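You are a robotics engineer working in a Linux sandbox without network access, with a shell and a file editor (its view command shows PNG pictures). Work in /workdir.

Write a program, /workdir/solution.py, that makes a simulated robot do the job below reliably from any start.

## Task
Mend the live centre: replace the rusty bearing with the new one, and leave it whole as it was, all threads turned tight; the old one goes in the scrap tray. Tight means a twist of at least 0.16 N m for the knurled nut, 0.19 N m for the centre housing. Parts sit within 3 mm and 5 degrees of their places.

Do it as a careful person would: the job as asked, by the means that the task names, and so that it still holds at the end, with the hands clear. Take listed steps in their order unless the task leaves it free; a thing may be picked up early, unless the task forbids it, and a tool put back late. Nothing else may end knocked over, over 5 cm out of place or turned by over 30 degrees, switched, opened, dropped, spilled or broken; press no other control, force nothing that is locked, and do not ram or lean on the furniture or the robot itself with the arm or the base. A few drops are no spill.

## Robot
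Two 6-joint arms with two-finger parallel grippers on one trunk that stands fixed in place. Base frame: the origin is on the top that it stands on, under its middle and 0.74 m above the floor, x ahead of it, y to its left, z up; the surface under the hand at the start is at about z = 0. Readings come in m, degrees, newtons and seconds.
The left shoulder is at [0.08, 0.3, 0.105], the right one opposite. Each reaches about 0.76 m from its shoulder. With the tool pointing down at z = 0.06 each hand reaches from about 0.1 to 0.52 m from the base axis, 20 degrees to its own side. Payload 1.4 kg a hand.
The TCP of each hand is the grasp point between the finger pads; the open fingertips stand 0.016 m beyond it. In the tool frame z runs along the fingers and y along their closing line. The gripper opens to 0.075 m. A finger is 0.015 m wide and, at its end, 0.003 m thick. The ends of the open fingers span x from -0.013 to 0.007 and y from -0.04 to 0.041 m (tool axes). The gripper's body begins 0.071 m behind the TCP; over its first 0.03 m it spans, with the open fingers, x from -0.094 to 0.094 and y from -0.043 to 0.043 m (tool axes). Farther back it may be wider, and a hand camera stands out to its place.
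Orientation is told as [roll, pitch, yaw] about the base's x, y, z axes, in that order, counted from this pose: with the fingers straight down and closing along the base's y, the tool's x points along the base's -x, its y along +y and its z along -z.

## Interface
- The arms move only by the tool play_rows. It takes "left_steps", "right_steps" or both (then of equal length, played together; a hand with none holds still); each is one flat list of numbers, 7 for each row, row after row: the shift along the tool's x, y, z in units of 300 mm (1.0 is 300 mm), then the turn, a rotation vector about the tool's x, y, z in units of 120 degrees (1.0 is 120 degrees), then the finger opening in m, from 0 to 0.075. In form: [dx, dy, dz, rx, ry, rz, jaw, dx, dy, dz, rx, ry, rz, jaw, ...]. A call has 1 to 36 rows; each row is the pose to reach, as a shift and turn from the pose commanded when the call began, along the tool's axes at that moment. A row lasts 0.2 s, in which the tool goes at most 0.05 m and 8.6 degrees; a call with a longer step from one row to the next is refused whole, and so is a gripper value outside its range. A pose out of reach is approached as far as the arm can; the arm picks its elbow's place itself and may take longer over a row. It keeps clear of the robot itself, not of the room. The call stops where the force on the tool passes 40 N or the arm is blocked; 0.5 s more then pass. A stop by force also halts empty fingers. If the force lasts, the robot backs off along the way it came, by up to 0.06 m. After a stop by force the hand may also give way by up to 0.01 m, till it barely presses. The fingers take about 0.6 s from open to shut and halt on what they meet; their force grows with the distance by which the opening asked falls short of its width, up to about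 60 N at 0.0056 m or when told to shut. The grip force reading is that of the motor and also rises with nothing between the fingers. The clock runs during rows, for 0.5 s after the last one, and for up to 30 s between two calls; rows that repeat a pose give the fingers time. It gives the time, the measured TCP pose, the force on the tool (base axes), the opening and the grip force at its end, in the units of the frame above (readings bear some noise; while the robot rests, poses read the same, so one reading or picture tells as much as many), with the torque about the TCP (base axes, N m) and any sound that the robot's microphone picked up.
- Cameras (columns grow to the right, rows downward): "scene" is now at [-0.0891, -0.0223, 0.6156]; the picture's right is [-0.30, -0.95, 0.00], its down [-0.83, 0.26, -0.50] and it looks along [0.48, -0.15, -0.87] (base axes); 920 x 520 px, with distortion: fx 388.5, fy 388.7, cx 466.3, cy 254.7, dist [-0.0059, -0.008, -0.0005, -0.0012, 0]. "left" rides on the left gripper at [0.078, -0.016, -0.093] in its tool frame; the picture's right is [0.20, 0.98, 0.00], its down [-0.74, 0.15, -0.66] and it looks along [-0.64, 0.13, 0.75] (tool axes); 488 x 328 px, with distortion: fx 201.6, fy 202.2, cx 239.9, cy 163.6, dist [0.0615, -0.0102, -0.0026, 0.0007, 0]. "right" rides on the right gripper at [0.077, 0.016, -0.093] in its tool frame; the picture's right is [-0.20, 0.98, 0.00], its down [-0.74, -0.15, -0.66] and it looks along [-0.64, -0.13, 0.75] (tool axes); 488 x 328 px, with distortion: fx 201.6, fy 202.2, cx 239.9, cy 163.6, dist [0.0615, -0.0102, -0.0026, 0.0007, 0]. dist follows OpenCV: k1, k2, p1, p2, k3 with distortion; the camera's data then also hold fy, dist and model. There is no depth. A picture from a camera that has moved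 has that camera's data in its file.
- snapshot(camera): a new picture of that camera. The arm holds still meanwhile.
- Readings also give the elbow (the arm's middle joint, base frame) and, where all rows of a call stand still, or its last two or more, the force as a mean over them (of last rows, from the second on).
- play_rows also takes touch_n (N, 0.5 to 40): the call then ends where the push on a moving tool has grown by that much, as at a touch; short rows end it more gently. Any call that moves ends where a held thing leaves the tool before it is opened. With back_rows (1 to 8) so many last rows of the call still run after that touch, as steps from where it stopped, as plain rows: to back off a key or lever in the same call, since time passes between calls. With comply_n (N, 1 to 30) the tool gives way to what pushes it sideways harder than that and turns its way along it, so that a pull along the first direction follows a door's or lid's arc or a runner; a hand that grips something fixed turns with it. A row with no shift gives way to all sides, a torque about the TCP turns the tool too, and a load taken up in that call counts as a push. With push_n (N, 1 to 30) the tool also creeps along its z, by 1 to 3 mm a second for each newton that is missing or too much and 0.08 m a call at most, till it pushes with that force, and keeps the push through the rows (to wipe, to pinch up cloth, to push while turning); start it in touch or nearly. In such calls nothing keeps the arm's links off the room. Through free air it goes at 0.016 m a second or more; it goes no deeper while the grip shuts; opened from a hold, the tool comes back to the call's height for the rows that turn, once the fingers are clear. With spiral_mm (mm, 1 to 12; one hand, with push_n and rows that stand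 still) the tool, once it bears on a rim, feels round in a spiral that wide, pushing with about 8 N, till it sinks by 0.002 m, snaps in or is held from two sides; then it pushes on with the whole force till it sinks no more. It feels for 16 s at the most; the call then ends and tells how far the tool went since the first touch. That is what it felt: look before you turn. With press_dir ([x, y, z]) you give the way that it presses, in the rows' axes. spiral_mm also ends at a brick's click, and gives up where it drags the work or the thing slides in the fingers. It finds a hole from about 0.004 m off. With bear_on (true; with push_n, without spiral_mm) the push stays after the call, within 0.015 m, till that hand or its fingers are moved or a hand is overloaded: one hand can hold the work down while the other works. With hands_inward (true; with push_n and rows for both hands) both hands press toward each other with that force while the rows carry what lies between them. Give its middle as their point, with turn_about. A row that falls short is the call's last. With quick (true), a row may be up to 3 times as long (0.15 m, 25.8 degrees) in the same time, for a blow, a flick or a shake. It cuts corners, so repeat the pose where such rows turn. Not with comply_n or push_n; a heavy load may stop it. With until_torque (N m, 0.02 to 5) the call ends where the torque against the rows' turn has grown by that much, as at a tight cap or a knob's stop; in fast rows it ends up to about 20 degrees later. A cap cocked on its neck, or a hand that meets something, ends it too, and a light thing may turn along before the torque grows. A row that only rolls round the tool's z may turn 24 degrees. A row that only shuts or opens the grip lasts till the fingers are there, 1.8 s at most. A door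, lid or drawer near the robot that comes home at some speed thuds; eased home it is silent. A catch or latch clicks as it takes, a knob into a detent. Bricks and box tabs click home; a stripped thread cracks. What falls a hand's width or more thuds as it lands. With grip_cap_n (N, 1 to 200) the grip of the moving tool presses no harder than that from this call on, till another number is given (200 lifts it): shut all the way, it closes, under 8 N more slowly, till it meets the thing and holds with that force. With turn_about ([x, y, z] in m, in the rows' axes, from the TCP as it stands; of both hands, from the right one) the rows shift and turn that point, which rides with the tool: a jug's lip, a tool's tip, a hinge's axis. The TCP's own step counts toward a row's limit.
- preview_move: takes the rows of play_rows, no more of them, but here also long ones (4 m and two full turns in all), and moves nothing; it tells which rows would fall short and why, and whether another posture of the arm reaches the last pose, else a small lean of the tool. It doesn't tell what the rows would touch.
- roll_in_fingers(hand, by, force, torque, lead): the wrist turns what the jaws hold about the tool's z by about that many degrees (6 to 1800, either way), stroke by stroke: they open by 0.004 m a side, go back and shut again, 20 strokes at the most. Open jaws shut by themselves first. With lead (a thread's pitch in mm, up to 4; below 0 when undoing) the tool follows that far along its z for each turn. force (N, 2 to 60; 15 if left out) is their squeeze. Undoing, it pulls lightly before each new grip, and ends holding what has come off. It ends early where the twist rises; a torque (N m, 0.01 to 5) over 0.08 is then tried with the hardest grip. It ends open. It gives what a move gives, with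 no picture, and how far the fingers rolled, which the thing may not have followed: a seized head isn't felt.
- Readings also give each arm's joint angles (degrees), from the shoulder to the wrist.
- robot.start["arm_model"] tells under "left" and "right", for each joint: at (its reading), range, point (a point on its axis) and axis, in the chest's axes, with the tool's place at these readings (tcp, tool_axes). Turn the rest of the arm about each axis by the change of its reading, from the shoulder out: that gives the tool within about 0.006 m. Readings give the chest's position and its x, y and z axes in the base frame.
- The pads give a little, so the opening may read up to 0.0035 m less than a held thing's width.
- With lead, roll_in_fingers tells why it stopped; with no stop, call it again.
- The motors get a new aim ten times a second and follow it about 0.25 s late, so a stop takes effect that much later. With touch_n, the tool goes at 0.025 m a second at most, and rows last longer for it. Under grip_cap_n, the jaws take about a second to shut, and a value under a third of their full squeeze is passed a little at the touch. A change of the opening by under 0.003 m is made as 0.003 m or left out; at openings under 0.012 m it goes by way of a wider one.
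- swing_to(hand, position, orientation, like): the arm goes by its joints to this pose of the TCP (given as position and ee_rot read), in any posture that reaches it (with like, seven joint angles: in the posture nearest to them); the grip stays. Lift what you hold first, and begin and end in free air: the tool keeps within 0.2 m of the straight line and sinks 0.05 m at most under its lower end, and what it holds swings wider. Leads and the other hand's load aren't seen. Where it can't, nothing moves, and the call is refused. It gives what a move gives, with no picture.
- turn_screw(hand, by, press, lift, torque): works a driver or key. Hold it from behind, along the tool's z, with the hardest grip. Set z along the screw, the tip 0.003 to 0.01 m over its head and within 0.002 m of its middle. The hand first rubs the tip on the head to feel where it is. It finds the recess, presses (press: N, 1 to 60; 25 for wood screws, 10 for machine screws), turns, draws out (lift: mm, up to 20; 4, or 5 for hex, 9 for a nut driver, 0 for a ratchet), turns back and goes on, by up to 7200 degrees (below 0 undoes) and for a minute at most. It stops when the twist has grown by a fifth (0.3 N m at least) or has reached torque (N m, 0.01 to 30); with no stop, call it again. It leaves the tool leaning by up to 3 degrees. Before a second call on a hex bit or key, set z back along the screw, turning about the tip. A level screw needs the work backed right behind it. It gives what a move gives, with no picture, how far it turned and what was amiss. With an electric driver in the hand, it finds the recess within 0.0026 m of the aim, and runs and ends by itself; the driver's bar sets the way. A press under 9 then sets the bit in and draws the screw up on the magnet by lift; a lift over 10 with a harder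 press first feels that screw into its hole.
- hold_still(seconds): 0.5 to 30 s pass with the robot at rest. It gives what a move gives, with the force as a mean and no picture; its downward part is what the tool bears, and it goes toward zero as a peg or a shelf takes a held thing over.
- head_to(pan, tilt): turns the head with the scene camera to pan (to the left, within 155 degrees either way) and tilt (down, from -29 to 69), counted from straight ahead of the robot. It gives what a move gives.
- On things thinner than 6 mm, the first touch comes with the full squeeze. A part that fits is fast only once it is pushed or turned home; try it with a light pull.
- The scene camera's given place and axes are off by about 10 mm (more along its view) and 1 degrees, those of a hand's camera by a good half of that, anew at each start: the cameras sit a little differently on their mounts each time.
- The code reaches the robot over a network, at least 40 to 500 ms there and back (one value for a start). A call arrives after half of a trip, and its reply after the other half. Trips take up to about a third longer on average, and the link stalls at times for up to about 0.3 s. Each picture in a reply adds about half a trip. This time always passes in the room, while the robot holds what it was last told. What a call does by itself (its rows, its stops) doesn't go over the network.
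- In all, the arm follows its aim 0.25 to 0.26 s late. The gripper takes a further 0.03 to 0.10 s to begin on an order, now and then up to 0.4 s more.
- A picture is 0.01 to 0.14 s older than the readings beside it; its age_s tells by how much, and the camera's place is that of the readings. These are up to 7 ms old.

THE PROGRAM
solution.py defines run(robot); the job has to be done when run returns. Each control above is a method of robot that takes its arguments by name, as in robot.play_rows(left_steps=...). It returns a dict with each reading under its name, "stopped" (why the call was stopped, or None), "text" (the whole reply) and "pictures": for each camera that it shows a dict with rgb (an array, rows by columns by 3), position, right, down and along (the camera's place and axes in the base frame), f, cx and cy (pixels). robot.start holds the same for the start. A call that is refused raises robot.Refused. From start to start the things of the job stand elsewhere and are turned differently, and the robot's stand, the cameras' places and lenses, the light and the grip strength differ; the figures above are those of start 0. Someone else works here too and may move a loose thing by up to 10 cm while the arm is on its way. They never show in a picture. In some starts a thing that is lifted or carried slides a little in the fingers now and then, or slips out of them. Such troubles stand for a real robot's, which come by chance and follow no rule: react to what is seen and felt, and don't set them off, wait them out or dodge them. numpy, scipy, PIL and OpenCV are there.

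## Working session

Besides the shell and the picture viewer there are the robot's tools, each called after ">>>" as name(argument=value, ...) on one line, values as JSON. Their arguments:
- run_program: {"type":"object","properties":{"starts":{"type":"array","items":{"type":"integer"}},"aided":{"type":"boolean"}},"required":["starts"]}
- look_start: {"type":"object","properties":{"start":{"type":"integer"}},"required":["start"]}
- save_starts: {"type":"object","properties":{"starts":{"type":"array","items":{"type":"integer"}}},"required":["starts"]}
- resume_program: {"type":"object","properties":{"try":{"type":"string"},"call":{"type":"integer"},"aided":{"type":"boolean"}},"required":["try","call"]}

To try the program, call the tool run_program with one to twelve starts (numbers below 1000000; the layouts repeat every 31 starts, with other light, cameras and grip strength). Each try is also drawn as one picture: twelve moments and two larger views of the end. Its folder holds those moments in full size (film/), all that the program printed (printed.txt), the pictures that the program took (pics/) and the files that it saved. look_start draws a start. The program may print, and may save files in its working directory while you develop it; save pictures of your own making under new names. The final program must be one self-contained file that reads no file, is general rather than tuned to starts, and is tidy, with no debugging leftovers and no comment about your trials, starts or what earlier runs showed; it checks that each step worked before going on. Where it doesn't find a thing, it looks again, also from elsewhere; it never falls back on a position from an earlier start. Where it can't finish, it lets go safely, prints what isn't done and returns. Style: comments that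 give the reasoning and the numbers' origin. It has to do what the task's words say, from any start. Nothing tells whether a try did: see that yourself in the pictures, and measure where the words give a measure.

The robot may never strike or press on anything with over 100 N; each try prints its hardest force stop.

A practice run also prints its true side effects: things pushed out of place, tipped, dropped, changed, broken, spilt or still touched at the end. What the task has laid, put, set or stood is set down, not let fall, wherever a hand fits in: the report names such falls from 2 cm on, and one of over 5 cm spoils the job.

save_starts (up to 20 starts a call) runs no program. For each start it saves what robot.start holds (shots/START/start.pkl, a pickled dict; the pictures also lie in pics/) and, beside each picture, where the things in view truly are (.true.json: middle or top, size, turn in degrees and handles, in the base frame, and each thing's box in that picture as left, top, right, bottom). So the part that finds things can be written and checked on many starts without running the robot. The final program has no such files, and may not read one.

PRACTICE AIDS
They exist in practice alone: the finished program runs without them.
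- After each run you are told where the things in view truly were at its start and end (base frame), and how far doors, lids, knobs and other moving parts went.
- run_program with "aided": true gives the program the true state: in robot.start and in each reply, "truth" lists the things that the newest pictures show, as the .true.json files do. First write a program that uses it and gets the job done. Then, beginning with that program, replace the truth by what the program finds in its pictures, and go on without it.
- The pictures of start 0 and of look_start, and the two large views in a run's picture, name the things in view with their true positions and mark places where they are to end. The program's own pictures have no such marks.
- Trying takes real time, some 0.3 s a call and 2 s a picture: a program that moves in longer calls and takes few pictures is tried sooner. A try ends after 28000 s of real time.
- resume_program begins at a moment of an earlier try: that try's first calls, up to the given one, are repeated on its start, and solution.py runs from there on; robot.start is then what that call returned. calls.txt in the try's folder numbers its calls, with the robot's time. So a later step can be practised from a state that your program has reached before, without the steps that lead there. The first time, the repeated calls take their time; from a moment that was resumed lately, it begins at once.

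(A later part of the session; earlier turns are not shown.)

```bash
cd /workdir; wc -l dev/src/*; cat dev/src/g_job.py
```

```text
  146 dev/src/a_geometry.py
  218 dev/src/b_arm.py
  139 dev/src/c_space.py
  242 dev/src/d_vision.py
  154 dev/src/e_things.py
  347 dev/src/f_bench.py
  445 dev/src/g_job.py
 1691 total
from f_bench import *


# ---------------------------------------------------------------- the job

RING_GRIP, HARD_GRIP = 35, 200              # N; 200 lifts the cap
HOUSING_TILT = 35                           # only tilted so far can the hand lift it over the nut
SHANK_HOLD = 0.119                          # the TCP over the housing's rim, when carrying it
TIGHT = 0.26                                # N m: a third more than the 0.19 that is asked
# A stop comes late, so the grip is set to slip before a thread could strip.  The pads' friction
# is about 0.38, so a grip of F slips at a twist of 0.38 F times the part's width.
SLIP_TWIST = 0.40


class Job(Bench):

    def mend(self):
        self.map_table()
        self.calibrate(self.arm)
        for part in (self.housing, self.nut, *self.rings):
            self.carry(part, self.park)
        self.carry(self.rusty, self.scrap)
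        for part in (self.new, *self.rings[::-1], self.nut, self.housing):
            self.carry(part, self.mount)
        self.stow(*self.arms)

    def calibrate(self, arm):
        """The first look at the fixture is from beside it, as the hand may still be 2 cm off."""
        foot, ahead = self.on_axis(PLATE_TOP), np.array([-0.065, 0, 0.175])
        for yaws in (np.arange(-90, 91, 10), np.arange(30, 111, 10), np.arange(-110, -29, 10)):
            try:
                self.go(arm, placing(foot, ahead, *self.stance(arm, [foot], ahead, tilts=(10, 0, 20, 30), yaws=yaws, give=15)), rest=1)
                return self.sight_fixture(arm)
            except Trouble as trouble:
                print(f"Looking again: {trouble}.")
        raise Trouble("the hand camera does not find the fixture")

    def carry(self, part, put):
        """Takes a part from wherever it is and puts it; after any mishap it starts from what it finds."""
        mishap = False
        self.watch()
        for _ in range(16):
            say(f"=== {part.name}: {put.__name__}")  #DEV
            try:
                if mishap:
                    mishap = False
                    self.recover()
                    self.watch()
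                arm = self.scrapper() if put == self.scrap else self.arm
                if put == self.mount and part.mounted and part.sure:
                    return self.tighten(part) if part.turns else None
                if arm.held is part:
                    put(arm, part)
                    if put != self.mount:
                        return
                elif self.other(arm).held is part:
                    self.park(self.other(arm), part, arm)
                elif part.mounted:
                    self.take_off(part)
                elif part is self.housing:
                    self.take_up_housing()
                else:
                    self.take_up(part, arm)
            except (Trouble, self.robot.Refused) as trouble:
                print(f"{part.name.capitalize()}: {trouble}; trying again.")
                mishap = True
        raise Trouble(f"the {part.name} would not go where it belongs")

    def reaches(self, arm, point, without):
        """The room that a nearly upright hand has at this point of the table."""
        points = point + np.outer([0.002, 0.04], UP)
        return stances(arm, points, TIPS_POINT, self.blocks(arm, without), tilts=TILTS[:5])[2]

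    def scrapper(self):
        if self.tray is None:
            return self.arm
        return max((self.arm, self.helper), key=lambda arm: min(self.reaches(arm, self.tray[:3] + 0.07 * UP, ["tray"]), 0.02))

    def recover(self):
        """Takes stock after a mishap, and draws the hands up and out of the work."""
        for arm in (a for a in self.arms if a not in self.stowed):
            arm.whim = RANDOM.uniform(-35, 35)      # the next try is not to be the same as this one
            part, over_shaft = arm.held, norm(arm.pose[:2] - self.fixture[:2]) < 0.025
            if part and not arm.has(part):          # over the shaft it is taken to have fallen onto that
                part.spot = None if over_shaft else arm.held_at * [1, 1, 0]
                arm.held, part.mounted, part.turned, part.sure = None, over_shaft, part.turns, False
            elif part:
                self.sight_held(arm, self.look(arm))
                if over_shaft and arm.held_at[2] < SHAFT_TOP + 0.008:   # not clear of it: back down it goes
                    self.slide_down(arm, part, arm.pose)
                    arm.held, part.mounted, part.turned, part.sure = None, True, part.turns, False
            if arm.held:
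                rise = 0 if over_shaft else 0.04 - arm.held_at[2]
            else:
                arm.grip(max(arm.jaw, 0.055), load=0)
                round_housing = self.place_of(self.housing) is not None and norm(arm.pose[:2] - self.place_of(self.housing)[:2]) < 0.04
                rise = (self.place_of(self.housing)[2] + 0.19 if round_housing else 0.16 if over_shaft else 0.06) - arm.pose[2]
            if rise > 0.003:
                arm.line(moved(arm.pose, rise * UP), rest=1)

    # -- on the table

    def take_up(self, part, wanted):
        """Takes a ring with the wanted arm, or with the other if that gets at it much better."""
        for _ in range(4):
            if part.spot is None:
                self.search(lambda view: self.spy(part, view), part.name, self.fixture)
            arm = max((wanted, self.other(wanted)), key=lambda arm: min(self.reaches(arm, part.spot, [part]), 0.008))
            if not arm.calibrated:
                self.calibrate(arm)
            yaw, tilt = self.stance(arm, part.spot + np.outer([0.002, 0.03], UP), TIPS_POINT, [part], tilts=TILTS)
            self.go(arm, placing(part.spot + 0.03 * UP, TIPS_POINT, yaw, tilt), jaw=part.width + 0.018, rest=1)
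            if self.sight_loose(arm, part):
                break
        else:
            raise Trouble("it is not where it seemed to be")
        # The fingertips go down onto the table, so that they take the ring by its whole height.
        low = placing(part.spot, TIPS_POINT, yaw, tilt)
        arm.settle(moved(low, 0.008 * UP), within=0.0025)
        if arm.touch_down(low) > 0.007:
            raise Trouble("a finger came down on something")
        self.take(arm, part, np.r_[part.spot[:2], apply(arm.tool, TIPS_POINT[None])[0, 2] - 0.002])
        arm.line(moved(arm.pose, 0.03 * UP))
        self.check_hold(arm)

    def sight_loose(self, arm, part):
        """Finds a part under the hand; tells whether it is near enough to take from here."""
        view, expected = self.look(arm), part.spot
        seen = match(view, part.shape(), standing(view), [*expected[:2], 0, 0], [0.007, 0.007, 0.0015, 1], gap=3, tries=1000)
        say("  loose", part.name, seen, "off", (seen.values[:3] - expected) * 1000, tint_of(view, part.shape(), standing(view)(seen.values)))  #DEV
        if seen.merit > SURE:
            part.spot = seen.values[:3]
            return norm(part.spot[:2] - expected[:2]) < 0.012
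        self.search(lambda view: self.spy(part, view), part.name, expected)
        return False

    def take_up_housing(self):
        arm, part = self.arm, self.housing
        for _ in range(4):
            yaw, tilt = self.stance(arm, part.spot + np.outer([SHANK_HOLD, SHANK_HOLD + 0.06], UP), TCP, [part], tilts=(HOUSING_TILT,))
            self.go(arm, placing(part.spot + (part.height + 0.035) * UP, TCP, yaw, 15), jaw=0.06, rest=1)
            if self.sight_loose(arm, part):
                break
        else:
            raise Trouble("it is not where it seemed to be")
        for _ in range(2):
            arm.settle(placing(part.spot + SHANK_HOLD * UP, TCP, yaw, tilt))
            if not self.sight_loose(arm, part):
                raise Trouble("it is not between the fingers")
            if norm(arm.pose[:2] - part.spot[:2]) < 0.0025:
                break
        self.take(arm, part, part.spot)
        arm.line(moved(arm.pose, 0.04 * UP), step=0.012, load=part.weight, rest=1)
        self.check_hold(arm)

    def take(self, arm, part, at):
        """Shuts the fingers on a part that stands at that place."""
        arm.grip(0.0, grip_cap_n=HARD_GRIP if part is self.housing else RING_GRIP)
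        if not arm.has(part):
            raise Trouble(f"the fingers shut to {arm.opening * 1000:.0f} mm, which is not its width")
        arm.grasp = inverse(arm.tool) @ frame(at, about(2, arm.pose[3]))
        arm.grasp[1, 3] = 0                 # the fingers centre it
        arm.held, arm.taken, arm.pinch = part, arm.grasp, arm.opening
        part.spot, part.mounted, part.sure = None, False, True

    def park(self, arm, part, taker=None):
        """Puts a part on the table, where the taker (if it is the other arm) can get at it too."""
        for _ in range(4):
            if part is self.housing:
                spot, tilts = self.housing_spot(arm, level_tilt(arm)), (level_tilt(arm),)
            else:
                spot, tilts = self.ring_spots({arm, taker or arm})[0], (level_tilt(arm), *TILTS)
            yaw, tilt = self.stance(arm, spot + np.outer([0.002, 0.06], UP), arm.grasp[:3, 3], tilts=tilts)
            self.go(arm, placing(spot + 0.06 * UP, arm.grasp[:3, 3], yaw, tilt), rest=1)
            view = self.look(arm)
            self.sight_held(arm, view)
            if part is self.housing:
                tilt = level_tilt(arm)
                break
            if self.is_bare(arm, view, spot):
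                break
            self.free = self.free[norm(self.free - spot) > 0.04]        # something has been put there
        self.set_down(arm, part, spot, yaw, tilt)

    def scrap(self, arm, part):
        for _ in range(4):
            if self.tray is None:
                self.search(self.spy_tray, "scrap tray", self.fixture)
            floor = self.tray[:3] + TRAY_FLOOR * UP
            yaw, tilt = self.stance(arm, floor + np.outer([0.005, 0.11], UP), arm.grasp[:3, 3], ["tray"], tilts=(level_tilt(arm), *TILTS))
            self.go(arm, placing(floor + 0.11 * UP, arm.grasp[:3, 3], yaw, tilt), rest=1)
            expected, view = self.tray, self.look(arm)
            if not self.spy_tray(view):
                self.search(self.spy_tray, "scrap tray", expected)
            elif norm(self.tray[:2] - expected[:2]) < 0.02:
                return self.set_down(arm, part, self.tray[:3] + TRAY_FLOOR * UP, yaw, tilt)
        raise Trouble("the tray is not where it seemed to be")

    def set_down(self, arm, part, spot, yaw, tilt):
        askew = part.radius * abs(sind(tilt - level_tilt(arm)))
        low = placing(spot + askew * UP, arm.grasp[:3, 3], yaw, tilt)
        arm.line(moved(low, 0.014 * UP), rest=1)
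        over = arm.touch_down(low, 0.022)
        self.check_hold(arm)
        if over > (0.014 if part is self.rusty else 0.008):     # the tray's height is less well known
            self.free = self.free[norm(self.free - spot) > 0.04]
            raise Trouble("it came down on something")
        part.spot = arm.held_at - askew * UP
        if part is self.rusty:              # fingers that open on the tray's floor would drag it
            arm.line(moved(arm.pose, 0.002 * UP), rest=1)
        self.let_go(arm, part.height + 0.035 - SHANK_HOLD if part is self.housing else 0.035)

    def let_go(self, arm, rise):
        part, arm.held = arm.held, None
        arm.grip(part.width + (0.035 if part is self.housing else 0.014), load=0)
        if rise:
            arm.line(moved(arm.pose, rise * UP))

    # -- on the shaft

    def over_shaft(self, part):
        """The pose from which the fingers go straight down round a part on the shaft."""
        arm = self.arm
        if part is self.housing:
            heights = part.seat + SHANK_HOLD + np.array([0, 0.1])
            yaw, _ = self.stance(arm, [self.on_axis(z) for z in heights], TCP, ["shaft"], tilts=(HOUSING_TILT,))
            return np.r_[self.on_axis(0.237), yaw, 15]
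        yaw, tilt = self.stance(arm, [self.on_axis(part.seat), self.on_axis(0.135)], TIPS_POINT, ["shaft"], give=5)
        return placing(self.on_axis(0.142), TIPS_POINT, yaw, tilt)

    def take_off(self, part):
        arm, above = self.arm, self.over_shaft(part)
        self.go(arm, above, jaw=0.06 if part is self.housing else 0.05)
        raise_by = 0.0
        for _ in range(7):
            if part.turned < part.turns:
                self.unscrew(part)
            at = self.place_of(part)
            if part is self.housing:
                hold = placing(at + SHANK_HOLD * UP, TCP, above[3], HOUSING_TILT)
            else:                           # the tips stay just clear of the ring below, which may be wider
                hold = placing(at + (0.0025 + raise_by) * UP, TIPS_POINT, *above[3:])
            arm.line(hold, jaw=max(arm.jaw, 0.05), rest=1)
            # Tilted for the housing, the camera looks over the fixture.
            shift = self.sight_mounted(part, self.look(arm) if part is self.housing else self.sight_fixture(arm))
            if part.shift is None and part.sure:
                part.shift = shift
            if part is self.housing and shift is not None:
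                at, hold = at + shift, moved(hold, shift)
            arm.settle(hold)
            try:
                self.take(arm, part, at)
            except Trouble:                 # too wide is the ring below, too narrow the bare shaft
                raise_by += 0.002 if arm.opening > part.width else -0.002
                if raise_by < -0.003 and not part.sure:
                    part.mounted = False
                    raise Trouble("it is not on the shaft") from None
                arm.grip(0.05)
                continue
            # A thread catches again at the least turn forward, so it is turned back as it is lifted.
            lifted = moved(hold, 0.009 * UP, yaw=15 if part.turns else 0)
            arm.line(lifted, step=0.003, load=part.weight, rest=1)
            self.check_hold(arm)
            if lifted[2] - arm.pose[2] < 0.005:
                break
            arm.held, part.mounted, part.turned = None, True, max(part.turns - 0.5, 0)
            arm.grip(0.05, load=0)
        else:
            raise Trouble("it does not come off")
        arm.line(placing(self.seeming_axis(part, SHAFT_TOP + 0.014), arm.grasp[:3, 3], *lifted[3:]), step=0.015)
        self.check_hold(arm)

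    def mount(self, arm, part):
        # Where it strikes the shaft's end, the next tries go round about what the camera says.
        for aside in np.r_[np.zeros((2, 3)), circle(0.1 * part.radius, 0, 3), circle(0.18 * part.radius, 0, 5)]:
            level = self.hover(arm, part)
            if level is None:
                break
            arm.plumb(arm.grasp[:3, 3], self.seeming_axis(part, SHAFT_TOP) + aside, 0.006 if part is self.nut else 0.01)
            self.check_hold(arm)
            say("  dipped to", (arm.held_at - self.seeming_axis(part, SHAFT_TOP)) * 1000)  #DEV
            if self.start_thread(arm) if part is self.nut else (
                    arm.held_at[2] < self.seeming_axis(part, SHAFT_TOP - 0.004)[2] and self.slide_down(arm, part, level)):
                part.mounted, part.turned = True, part.turns
                return self.let_go(arm, 0 if part.turns else SHAFT_TOP + 0.016 + TIP - arm.pose[2])
            print(f"The {part.name} did not go on; trying again.")
            arm.line(moved(level, 0.002 * UP, yaw=10 if part.turns else 0), step=0.012)
            self.check_hold(arm)
        self.park(arm, part)                # it sits badly in the fingers, and is taken afresh

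    def hover(self, arm, part):
        """Holds a part 9 mm over the shaft; gives the pose that has it level there, if there is one."""
        for _ in range(3):
            tilt = level_tilt(arm) if abs(level_tilt(arm)) > 2 else 0
            ends = [self.seeming_axis(part, z) for z in (part.seat + part.turns * PITCH, SHAFT_TOP + 0.009)]
            try:
                level = placing(ends[1], arm.grasp[:3, 3], *self.stance(arm, ends, arm.grasp[:3, 3], ["shaft"], tilts=(tilt,), give=4))
            except Trouble:
                return None
            above = placing(ends[1], arm.grasp[:3, 3], level[3], tilt + 2.5)    # the shoulder's dip takes that back
            if norm(arm.pose[:2] - self.fixture[:2]) > 0.03:
                self.go(arm, moved(above, 0.006 * UP))
            arm.line(above, rest=2)
            self.check_hold(arm)
            self.sight_held(arm, self.look(arm) if part is self.housing else self.sight_fixture(arm))
            off = arm.held_at - ends[1]
            if norm(off[:2]) < 0.005 and abs(off[2]) < 0.0035 and abs(level_tilt(arm) - tilt) < 3:
                break
        return placing(ends[1], arm.grasp[:3, 3], *level[3:])

    def slide_down(self, arm, part, level):
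        """Lowers a part that is round the shaft; tells whether it has got to its seat."""
        def at(z):
            return placing(self.seeming_axis(part, z), arm.grasp[:3, 3], *level[3:])

        seat = part.seat + part.turns * PITCH
        # Short stages keep the push small if it jams: the arm gives about 1 mm for each newton.
        for z in np.arange(arm.held_at[2] - 0.018, seat + 0.004, -0.02):
            arm.line(at(z), step=0.008, rest=1)
            self.check_hold(arm)
            say(f"  stage {z:.3f} residual {(arm.pose-at(z))[:3]*1000}")  #DEV
            if arm.pose[2] - at(z)[2] > 0.007:
                return False
        over = arm.touch_down(at(seat), 0.012)
        self.check_hold(arm)
        return over < 0.005

    def start_thread(self, arm):
        """Turns the nut forward under the push that it has; if it has caught, a light pull does not lift it."""
        arm.line(moved(arm.pose, -0.003 * UP, yaw=-45))
        low = arm.pose
        arm.line(moved(low, 0.007 * UP), rest=1)
        self.check_hold(arm)
        say(f"  pull: rose {(arm.pose[2]-low[2])*1000:.1f}")  #DEV
        return arm.pose[2] - low[2] < 0.004

    # -- threads

    def hold_height(self, part):
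        """The TCP's height for turning: low on the housing's shank, on nearly all of the nut."""
        return part.seat + np.clip(part.turned, 0, part.turns) * PITCH + (0.114 if part is self.housing else 0.001 + TIP)

    def swing(self, part):
        """The widest clear range of yaw for turning a part, and the tilt for it."""
        arm, yaws, best = self.arm, np.arange(-125, 126, 5), (0, 0, 0, 0)
        heights = self.hold_height(part) + PITCH * (np.array([[0], [part.turns + 1]]) - part.turned)
        for tilt in (0, 8, 16, 24) if part is self.housing else (0,):
            poses = stack(*self.fixture[:2], heights, arm.bearing_to(self.fixture) + yaws, tilt)
            clear = (clearance(arm, poses, self.blocks(arm, ["shaft"]), give=0.5) > 0.008).all(0)
            for run in np.split(np.arange(len(yaws)), np.flatnonzero(np.diff(clear)) + 1):
                if clear[run[0]]:
                    best = max(best, (yaws[run[-1]] - yaws[run[0]] - 2 * tilt, yaws[run[0]], yaws[run[-1]], tilt))
        say("  swing", best)  #DEV
        if best[0] < 20:
            raise Trouble("the hand has no room to turn it")
        return best[1:]

    def stroke(self, part, first, last, tilt, grip, pace=23, **options):
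        """Opens, winds to the first yaw, grips and turns to the last; tells whether the twist stopped it."""
        arm, bearing = self.arm, self.arm.bearing_to(self.fixture)

        def at(yaw):
            return np.r_[self.on_axis(self.hold_height(part)), bearing + yaw, tilt]

        def rows(a, b, pace):
            n = int(norm((b - a)[3:]) / pace + norm((b - a)[:3]) / 0.02) + 1
            return a + np.r_[np.arange(1, n), n - 0.25, n][:, None] / n * (b - a)

        here, start = arm.pose, at(first)
        here[3] = bearing + wrap(here[3] - bearing)
        arm.follow(rows(here, start, 23), jaw=part.width + 0.018, rest=1)
        say("  wound off", (arm.pose - start)[:3] * 1000)  #DEV
        arm.settle(start, 0.004)
        arm.grip(0.0, grip_cap_n=grip)
        if not arm.has(part):
            raise Trouble("the fingers missed it")
        before = part.turned
        part.turned += (last - first) / 360
        done = arm.follow(rows(start, at(last), pace), **options)
        turned = abs(wrap(arm.pose[3] - bearing) - first)
        part.turned = before + np.sign(last - first) * max(turned - 3, 0) / 360     # 3 degrees go in wind-up
        say(f"  stroke turned {part.turned:.2f} by {turned:.0f}", arm.stopped)  #DEV
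        if not arm.has(part) or not done and "torque" not in arm.stopped:
            raise Trouble("the fingers lost it in turning")
        return not done

    def reach_round(self, part):
        """Lowers the open fingers round a threaded part and looks; gives the swing for turning it."""
        arm = self.arm
        if norm(arm.pose[:2] - self.fixture[:2]) > 0.02:
            self.go(arm, self.over_shaft(part), jaw=0.055)
        low, high, tilt = self.swing(part)
        yaw = arm.bearing_to(self.fixture) + np.clip(0, low, high)
        arm.line(np.r_[self.on_axis(self.hold_height(part)), yaw, tilt], jaw=max(arm.jaw, 0.05), rest=1)
        shift = self.sight_mounted(part, self.sight_fixture(arm))
        if shift is not None and abs(shift[2]) > 0.003:     # the count of its turns has gone wrong
            part.turned = np.clip(part.turned + shift[2] / PITCH, 0, part.turns)
        elif part is self.nut and part.shift is None:
            part.shift = shift
        return self.swing(part)

    def unscrew(self, part):
        arm, (low, high, tilt) = self.arm, self.reach_round(part)
        while part.turned < part.turns + 0.2:
            self.stroke(part, low, high, tilt, HARD_GRIP)
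        part.turned = part.turns
        arm.grip(part.width + 0.02)
        arm.line(np.r_[arm.pose[:3], arm.bearing_to(self.fixture) + (low + high) / 2, tilt])

    def tighten(self, part):
        """Runs a part down until the twist stops the hand, and then once more in a slow stroke."""
        arm, (low, high, tilt) = self.arm, self.reach_round(part)
        grip = SLIP_TWIST / (0.38 * part.width) + 3     # the grip comes out 3 N under its cap
        middle, tight = (low + high) / 2, False
        for _ in range(int((part.turned + 2.5) * 360 / (high - low)) + 1):
            tight = (self.stroke(part, high, low, tilt, grip * (1.3 if part.turned < -1 else 1), until_torque=TIGHT)
                     and self.stroke(part, min(middle + 20, high), max(middle - 20, low), tilt, grip, pace=3, until_torque=TIGHT))
            if tight:
                break
        part.turned = max(part.turned, 0) if tight else part.turns
        arm.grip(0.05)
        self.reach_round(part)
        if not tight or part.turned > 1.7:  # 2.5 mm short of its seat
            part.sure = False
            raise Trouble("it sticks on its thread" if tight else "it turns without getting tight")
        part.turned = 0
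        arm.line(np.r_[self.on_axis(0.237 if part is self.housing else 0.158), arm.pose[3:]])
        print(f"The {part.name} is tight.")

    def give_up(self, trouble):
        print(f"Not done: {trouble}.")
        for step in (self.recover, lambda: [self.park(arm, arm.held) for arm in self.arms if arm.held], lambda: self.stow(*self.arms)):
            try:
                step()
            except Trouble as further:
                print(f"In letting go: {further}.")


def run(robot):
    job = Job(robot)
    try:
        job.mend()
        print("The live centre is mended.")
    except Trouble as trouble:
        job.give_up(trouble)
```

```bash
cd /workdir; cat dev/src/a_geometry.py dev/src/b_arm.py
```

```text
"""Mend the live centre: strip it down to the rusty bearing, swap that, and build it up again.

The head camera lays out the table.  One arm does the job, steered by its hand camera: each look
at the fixture corrects the arm's joint offsets, and each loose part is looked at before it is
taken.  Lengths are in m, angles in degrees, unless a comment says otherwise.  A "pose" is
[x, y, z, yaw, tilt] of the TCP; a positive tilt leans the fingers away from the hand camera.
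"""
from dataclasses import dataclass

import cv2
import numpy as np
from scipy.spatial.transform import Rotation

UP = np.array([0.0, 0.0, 1.0])
TOOL_DOWN = np.diag([-1.0, 1.0, -1.0])      # the tool's axes where ee_rot reads zero
RANDOM = np.random.default_rng(0)


class Trouble(Exception):
    """A step did not work out."""


# ---------------------------------------------------------------- geometry

def sind(a):
    return np.sin(np.radians(a))


def cosd(a):
    return np.cos(np.radians(a))


def atand(y, x):
    return np.degrees(np.arctan2(y, x))


def wrap(a):
    return (a + 180) % 360 - 180


def norm(v):
    return np.linalg.norm(v, axis=-1)


def stack(*columns):
    return np.stack(np.broadcast_arrays(*columns), -1).astype(float)


def lattice(*axes):
    """All combinations of the given values, one to a row."""
    return stack(*np.meshgrid(*axes, indexing="ij")).reshape(-1, len(axes))


def about(axis, angle):
    """Rotation matrices about x (0), y (1) or z (2)."""
    i, j = (axis + 1) % 3, (axis + 2) % 3
    R = np.zeros(np.shape(angle) + (3, 3))
    R[..., axis, axis] = 1
    R[..., i, i] = R[..., j, j] = cosd(angle)
    R[..., j, i] = sind(angle)
    R[..., i, j] = -sind(angle)
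    return R


def frame(p, R=np.eye(3)):
    M = np.zeros(np.broadcast_shapes(np.shape(p)[:-1], R.shape[:-2]) + (4, 4))
    M[..., :3, :3], M[..., :3, 3], M[..., 3, 3] = R, p, 1
    return M


def inverse(M):
    return np.linalg.inv(M)


def apply(M, points):
    return points @ np.swapaxes(M[..., :3, :3], -1, -2) + M[..., None, :3, 3]


def nudge(x):
    """The frame of a shift and a rotation vector (radians)."""
    return frame(x[..., :3], Rotation.from_rotvec(x[..., 3:]).as_matrix())


def nudge_of(M):
    return np.concatenate([M[..., :3, 3], Rotation.from_matrix(M[..., :3, :3]).as_rotvec()], -1)


def tool_frame(pose):
    return frame(pose[..., :3], about(2, pose[..., 3]) @ about(1, -pose[..., 4]) @ TOOL_DOWN)


def moved(pose, by=(0, 0, 0), yaw=0):
    return pose + np.r_[by, yaw, 0]


class Chain:
    """Closed-form kinematics of one arm, from robot.start["arm_model"].

    Joints 2 to 4 bend in the upright plane that joint 1 turns; 5 and 6 cross in the wrist.
    The left arm's angles are mirrored so that one set of formulas serves both.
    """
    REAL = [0, 1, 3, 4, 5, 6]               # the third of the seven readings is no joint
    MIDDLE = np.array([0, 0, 0, 0, 90, 0])

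    def __init__(self, model, chest):
        points = np.array(model["point"])[self.REAL] + chest
        axes = np.array(model["axis"])[self.REAL]
        self.sign = np.where([1, 0, 0, 0, 1, 1], axes[0, 2], 1)
        self.limits = np.sort(self.mirror(np.array(model["range"])[self.REAL].T), 0)
        wrist = points[5] + axes[5] * ((points[4] - points[5]) @ axes[5])
        self.base = np.r_[points[0, :2], points[1, 2]]
        self.out = norm(points[1] - self.base)
        self.links = norm(np.diff([*points[1:4], wrist], axis=0))
        at = self.mirror(np.array(model["at"])[self.REAL])
        forearm = points[3] - points[2]
        self.crook = at[1] + at[2] - atand(norm(forearm[:2]), forearm[2])
        self.hand = np.array(model["tool_axes"]) @ (np.array(model["tcp"]) + chest - wrist)

    def mirror(self, q):
        return (q - self.MIDDLE) * self.sign + self.MIDDLE

    def skeleton(self, q):
        """Shoulder, elbow, end of the forearm and wrist."""
        lean = np.cumsum(q[..., 1:4], -1) - [0, self.crook, 0]
        sums = np.triu(np.ones((4, 4)))[1:] * self.links[:, None]
        r = self.out + sind(lean) @ sums
        return self.base + stack(r * cosd(q[..., :1]), r * sind(q[..., :1]), cosd(lean) @ sums)

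    def forward(self, q):
        R = (about(2, q[..., 0]) @ about(1, q[..., 1:4].sum(-1) - 180) @ about(0, 90 - q[..., 4])
             @ about(2, -q[..., 5]) @ TOOL_DOWN)
        return frame(self.skeleton(q)[..., 3, :] + R @ self.hand, R)

    def joints(self, M):
        """The elbow-up angles for these tool frames; a stretched arm where they are too far."""
        upper, fore, last = self.links
        wrist = M[..., :3, 3] - M[..., :3, :3] @ self.hand - self.base
        turn = atand(wrist[..., 1], wrist[..., 0])
        R = about(2, -turn) @ M[..., :3, :3] @ TOOL_DOWN
        lean = 180 + atand(R[..., 0, 2], R[..., 2, 2])
        r = norm(wrist[..., :2]) - self.out - last * sind(lean)
        z = wrist[..., 2] - last * cosd(lean)
        bend = np.degrees(np.arccos(np.clip((r * r + z * z - upper ** 2 - fore ** 2) / (2 * upper * fore), -1, 1)))
        shoulder = atand(r, z) - atand(fore * sind(bend), upper + fore * cosd(bend))
        return stack(turn, shoulder, bend + self.crook, lean - shoulder - bend - self.crook,
                     90 + np.degrees(np.arcsin(R[..., 1, 2])), -atand(R[..., 1, 0], R[..., 1, 1]))
from a_geometry import *


# ---------------------------------------------------------------- one arm

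class Arm:
    """Moves one arm along poses, making up for its soft joints.

    The tool truly is where it would be with `error` added to the model: six joint offsets, a shift
    of the base and two tilts of it.  Each look at the fixture improves that estimate, as in a
    Kalman filter with the mean `steady` and the covariance `doubt`.
    """
    # A joint gives way by its torque over STIFFNESS (N m / rad), and friction leaves it short of
    # its aim by SHORTFALL (going up, going down).  Both are ratios of aims to readings.
    STIFFNESS = np.array([80, 80, 80, 10, 10, 10.0])
    SHORTFALL = np.array([[0.55, 1.1, 0.9, 1.25, 1.0, 1.05], [-0.55, -1.3, -1.0, -1.15, -1.0, -1.05]])
    PLAY = np.array([0.27, 0.07, 0.03, 0.13, 0.15, 0.15])   # a link trails its motor so far, by the hand camera
    # The usual error and its spread: "2 to 6 degrees" in all, most of it in the light wrist.
    USUAL = np.array([0, 0.4, 0.4, 0, -0.6, 0, 0, 0, 0, -0.2, -0.8])
    SPREAD = np.array([0.6, 0.7, 0.7, 2.6, 1.4, 3.2, 0.03, 0.03, 0.03, 0.35, 0.35])
    DRIFT = np.array([0.15, 0.2, 0.2, 0.35, 0.3, 0.5, 0.0003, 0.0003, 0.0003, 0.02, 0.02])    # from look to look
    SHY = np.array([[1.0], [-1.0]])         # an aim right at a joint's end counts as out of reach

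    def __init__(self, robot, side):
        self.robot, self.side = robot, side
        self.chain = Chain(robot.start["arm_model"][side], np.array(robot.start["chest position"]))
        self.base = self.chain.base[:2]
        self.error, self.steady, self.doubt, self.calibrated = self.USUAL, self.USUAL, np.diag(self.SPREAD ** 2), False
        self.trust_middle()
        self.shortfall = self.SHORTFALL.copy()
        self.berth = 0.0                    # more room to its own body, once the robot has asked for it
        self.whim = 0.0                     # the yaw it prefers, counted from its own line
        self.load = 0.0                     # weight in the fingers, N
        self.held = self.grasp = None       # the part in the fingers, and its frame in the tool's
        self.taken = self.pinch = None      # that frame as it was taken; the opening when it was last seen
        self.camera = self.told_camera = None   # the camera's frame in the tool's: true, and as told
        self.table = None                   # the table's colour in that camera
        self.aim = None                     # the commanded joint angles, where they are known
        self.read(robot.start)
        self.jaw = min(self.opening, 0.075)

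    def read(self, reply):
        def reading(name):
            return np.array(reply[f"{self.side}_{name}"], float)
        R = Rotation.from_euler("xyz", reading("ee_rot"), degrees=True).as_matrix() @ TOOL_DOWN
        # The angles and the pose are rounded separately, so their mean is finer than either.
        self.take_in((self.chain.mirror(reading("joint angles")[Chain.REAL]) + self.chain.joints(frame(reading("position"), R))) / 2)
        self.opening, self.stopped = float(reading("opening")), reply.get("stopped") or ""

    def take_in(self, motors):
        self.q = motors if self.aim is None else motors - self.PLAY * np.tanh((self.aim - motors) / 0.4)

    def footing(self, error):
        foot = frame(np.r_[self.base, 0])
        return foot @ frame(error[..., 6:9], about(0, error[..., 9]) @ about(1, error[..., 10])) @ inverse(foot)

    def placed(self, readings, error):
        """The tool's true frames at these readings."""
        return self.footing(error) @ self.chain.forward(readings + error[..., :6])

    def trust_middle(self):
        """In the middle of its reach the hand is only "some millimetres" off, so the errors cancel there."""
        middle = np.r_[self.base + [0.34, 0], 0.12, 0, 0]
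        steps = np.r_[np.zeros((1, 11)), np.diag(0.01 * self.SPREAD)]
        off = self.placed(self.chain.joints(tool_frame(middle)), self.steady + steps)[:, :3, 3] - middle[:3]
        slopes = (off[1:] - off[0]).T / (0.01 * self.SPREAD)
        gain = self.doubt @ slopes.T @ np.linalg.inv(slopes @ self.doubt @ slopes.T + 0.003 ** 2 * np.eye(3))
        self.error = self.steady = self.steady + gain @ ([-0.001, 0, 0.002] - off[0])
        self.doubt = self.doubt - gain @ slopes @ self.doubt

    def learn(self, error, before, after):
        """Takes in the error that a look gave, with its covariances before and after the look."""
        gain = self.doubt @ np.linalg.inv(before)
        self.steady, self.doubt = self.steady + gain @ (error - self.steady), self.doubt - gain @ (before - after) @ gain.T
        self.error, self.calibrated = error, True

    @property
    def tool(self):
        return self.placed(self.q, self.error)

    @property
    def pose(self):
        M = self.tool
        return np.r_[M[:3, 3], atand(-M[0, 1], M[1, 1]), atand(-M[2, 0], -M[2, 2])]

    def bearing_to(self, point):
        return atand(point[..., 1] - self.base[1], point[..., 0] - self.base[0])

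    def joints(self, poses):
        """The readings at these poses.  Up high joint 4 runs out, and the tool leans outward as it must."""
        M = inverse(self.footing(self.error)) @ tool_frame(poses)
        for _ in range(6):
            q = self.chain.joints(M) - self.error[:6]
            excess = np.clip(q[..., 3] - self.chain.limits[1, 3] + 2.5, 0, 25)
            if excess.max() < 0.3:
                break
            M[..., :3, :3] = about(2, q[..., 0]) @ about(1, -excess) @ about(2, -q[..., 0]) @ M[..., :3, :3]
        return q

    def sag(self, q, load):
        z = self.chain.forward(q + np.r_[np.zeros((1, 6)), 0.01 * np.eye(6)])[:, 2, 3]
        return np.degrees(load * (z[1:] - z[0]) / np.radians(0.01) / self.STIFFNESS)

    def play(self, aims, jaws, **options):
        """Sends joint aims as rows; tells whether they ran to their end."""
        M = self.chain.forward(np.r_[[self.aim], aims])
        steps = nudge_of(inverse(M[:-1]) @ M[1:])
        # Quick rows may be 0.15 m and 25.8 degrees long.
        parts = np.maximum(norm(steps[:, :3]) / 0.12, norm(steps[:, 3:]) / np.radians(25)).astype(int) + 1
        aims = np.vstack([np.linspace(a, b, n + 1)[1:] for a, b, n in zip([self.aim, *aims], aims, parts)])
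        jaws = np.repeat(np.broadcast_to(jaws, len(parts)), parts)
        for first in range(0, len(aims), 36):
            some = slice(first, first + 36)
            rows = nudge_of(inverse(self.chain.forward(self.aim)) @ self.chain.forward(aims[some]))
            rows = np.c_[rows[:, :3] / 0.3, rows[:, 3:] / np.radians(120), jaws[some]]
            reply = self.robot.play_rows(**{self.side + "_steps": rows.ravel().tolist()}, quick=True, **options)
            done = not (reply["stopped"] or "as far as the arm can" in reply["text"])
            self.aim, self.jaw = aims[some][-1] if done else None, jaws[some][-1]
            self.read(reply)
            if not done:
                self.aim = self.q if "commanded pose is now the measured" in reply["text"] else None
                self.berth = min(self.berth + 0.003 * ("would meet" in reply["text"]), 0.009)
                return False
        return True

    def anchor(self):
        """Rows count from the commanded pose; this makes it known by commanding the present one."""
        self.aim = np.clip(self.q + self.sag(self.q, self.load), *self.chain.limits + self.SHY)
        M, like = self.chain.forward(self.aim), np.zeros(7)
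        like[Chain.REAL] = self.chain.mirror(self.aim)
        angles = Rotation.from_matrix(M[:3, :3] @ TOOL_DOWN).as_euler("xyz", degrees=True)
        self.read(self.robot.swing_to(hand=self.side, position=M[:3, 3].tolist(),
                                      orientation=angles.tolist(), like=like.tolist()))

    def follow(self, poses, **options):
        return self.steer(self.joints(np.array(poses)), **options)

    def steer(self, goals, jaw=None, rest=0, load=None, learn=0.0, **options):
        """One row to a set of angles, and `rest` more at the last; each joint is led by its shortfall."""
        def band(q, weight):                # friction grows with the load on shoulder and elbow
            return self.shortfall + np.outer([0.4, -0.4], np.abs(self.sag(q, weight)) * [0, 1, 1, 0, 0, 0])
        if self.aim is None:
            self.anchor()
        load = self.load if load is None else load
        lead = np.clip(self.aim - self.q - self.sag(self.q, self.load), *band(self.q, self.load)[::-1])
        last, way, aims = self.q.copy(), np.zeros(6), []
        for q in goals:
            going = np.abs(q - last) > 0.06
            way[going], last[going] = np.sign(q - last)[going], q[going]
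            up, down = band(q, load)
            aims.append(q + np.select([way > 0, way < 0], [up, down], lead) + self.sag(q, load))
        self.load = load
        aims = np.clip(aims, *self.chain.limits + self.SHY)
        # The fingers move in rows of their own, which last until they are there.
        rows = [(self.aim, self.jaw)]
        for aim, opening in zip(aims, np.broadcast_to(self.jaw if jaw is None else jaw, len(aims))):
            rows += [(rows[-1][0], opening)] * int(abs(opening - rows[-1][1]) > 1e-4) + [(aim, opening)]
        done = self.play(*map(np.array, zip(*rows[1:], *rows[-1:] * rest)), **options)
        if done and learn:
            for j in np.flatnonzero(way):
                self.shortfall[int(way[j] < 0), j] += learn * np.clip(goals[-1, j] - self.q[j], -0.8, 0.8)
            self.shortfall = np.clip(self.shortfall, self.SHORTFALL - 1.2, self.SHORTFALL + 1.2)
        return done

    def line(self, pose, step=0.02, **options):
        here = self.pose
        change = pose - here
        change[3] = wrap(change[3])
        n = int(max(norm(change[:3]) / step, norm(change[3:]) / 12)) + 1
        shares = np.r_[np.arange(1, n), [n - 0.25] * (n > 1), n] / n    # a short last row ends gently
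        return self.follow(here + shares[:, None] * change, **options)

    def settle(self, pose, within=0.002):
        """Goes to a pose in free air; the joints stick and slip, so it may take a few goes."""
        for _ in range(3):
            if norm(self.pose[:3] - pose[:3]) > within:
                self.line(pose, rest=2, learn=0.3)

    def plumb(self, point, target, beyond):
        """Lowers a point of the tool through a target just below it, to within about 0.6 mm.

        Only the light wrist joints aim, always arriving from the same side.  Then only the shoulder
        moves, which near its own height goes straight down, while friction holds all the others.
        """
        wrist, shoulder, usual = np.array([0, 0, 0, 1, 1, 0]), np.array([0, 1, 0, 0, 0, 0]), self.shortfall.copy()
        for tries_left in range(5, -1, -1):
            at = apply(self.placed(self.q + np.r_[np.zeros((1, 6)), 0.01 * np.eye(6)], self.error), point[None])[:, 0]
            slopes = (at[1:] - at[0]).T / 0.01
            turn = np.linalg.pinv(slopes * (wrist + shoulder)) @ (target - at[0])
            say("  plumb miss", (slopes @ (turn * wrist) * 1000)[:2], "over", round((at[0, 2] - target[2]) * 1000, 1))  #DEV
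            if norm(slopes @ (turn * wrist)) < 0.0006 or not tries_left:
                break
            self.steer(self.q + wrist * (turn.clip(-2.5, 2.5) - [[1.5], [1.5], [0.4], [0]]), rest=1, learn=0.7)
        check_held(self)  #DEV
        self.steer(self.q + shoulder * (turn - beyond / slopes[2, 1]) * np.linspace(0, 1, 5)[1:, None], rest=1)
        self.shortfall = usual

    def touch_down(self, pose, beyond=0.014):
        """Lowers to a pose and on until something bears the hand; gives the height over the pose."""
        for depth in np.arange(0.005, beyond, 0.004):
            self.line(moved(pose, -depth * UP), step=0.008, rest=1)
            over = self.pose[2] - pose[2]
            if over + depth > 0.003:        # in free air the hand ends within 2 mm of its aim
                break
        say(f"  touch: over {over*1000:.1f} depth {depth*1000:.0f} side {(self.pose-pose)[:2]*1000}")  #DEV
        return over

    def grip(self, jaw, **options):
        """Stops pushing, then moves the fingers."""
        self.follow([self.pose] * 2, jaw=[self.jaw, jaw], **options)

    def has(self, part):
        """The pads give by about 1 mm."""
        return self.jaw == 0 and abs(self.opening + 0.001 - part.width) < part.leeway

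    @property
    def held_at(self):
        return (self.tool @ self.grasp)[:3, 3]
```

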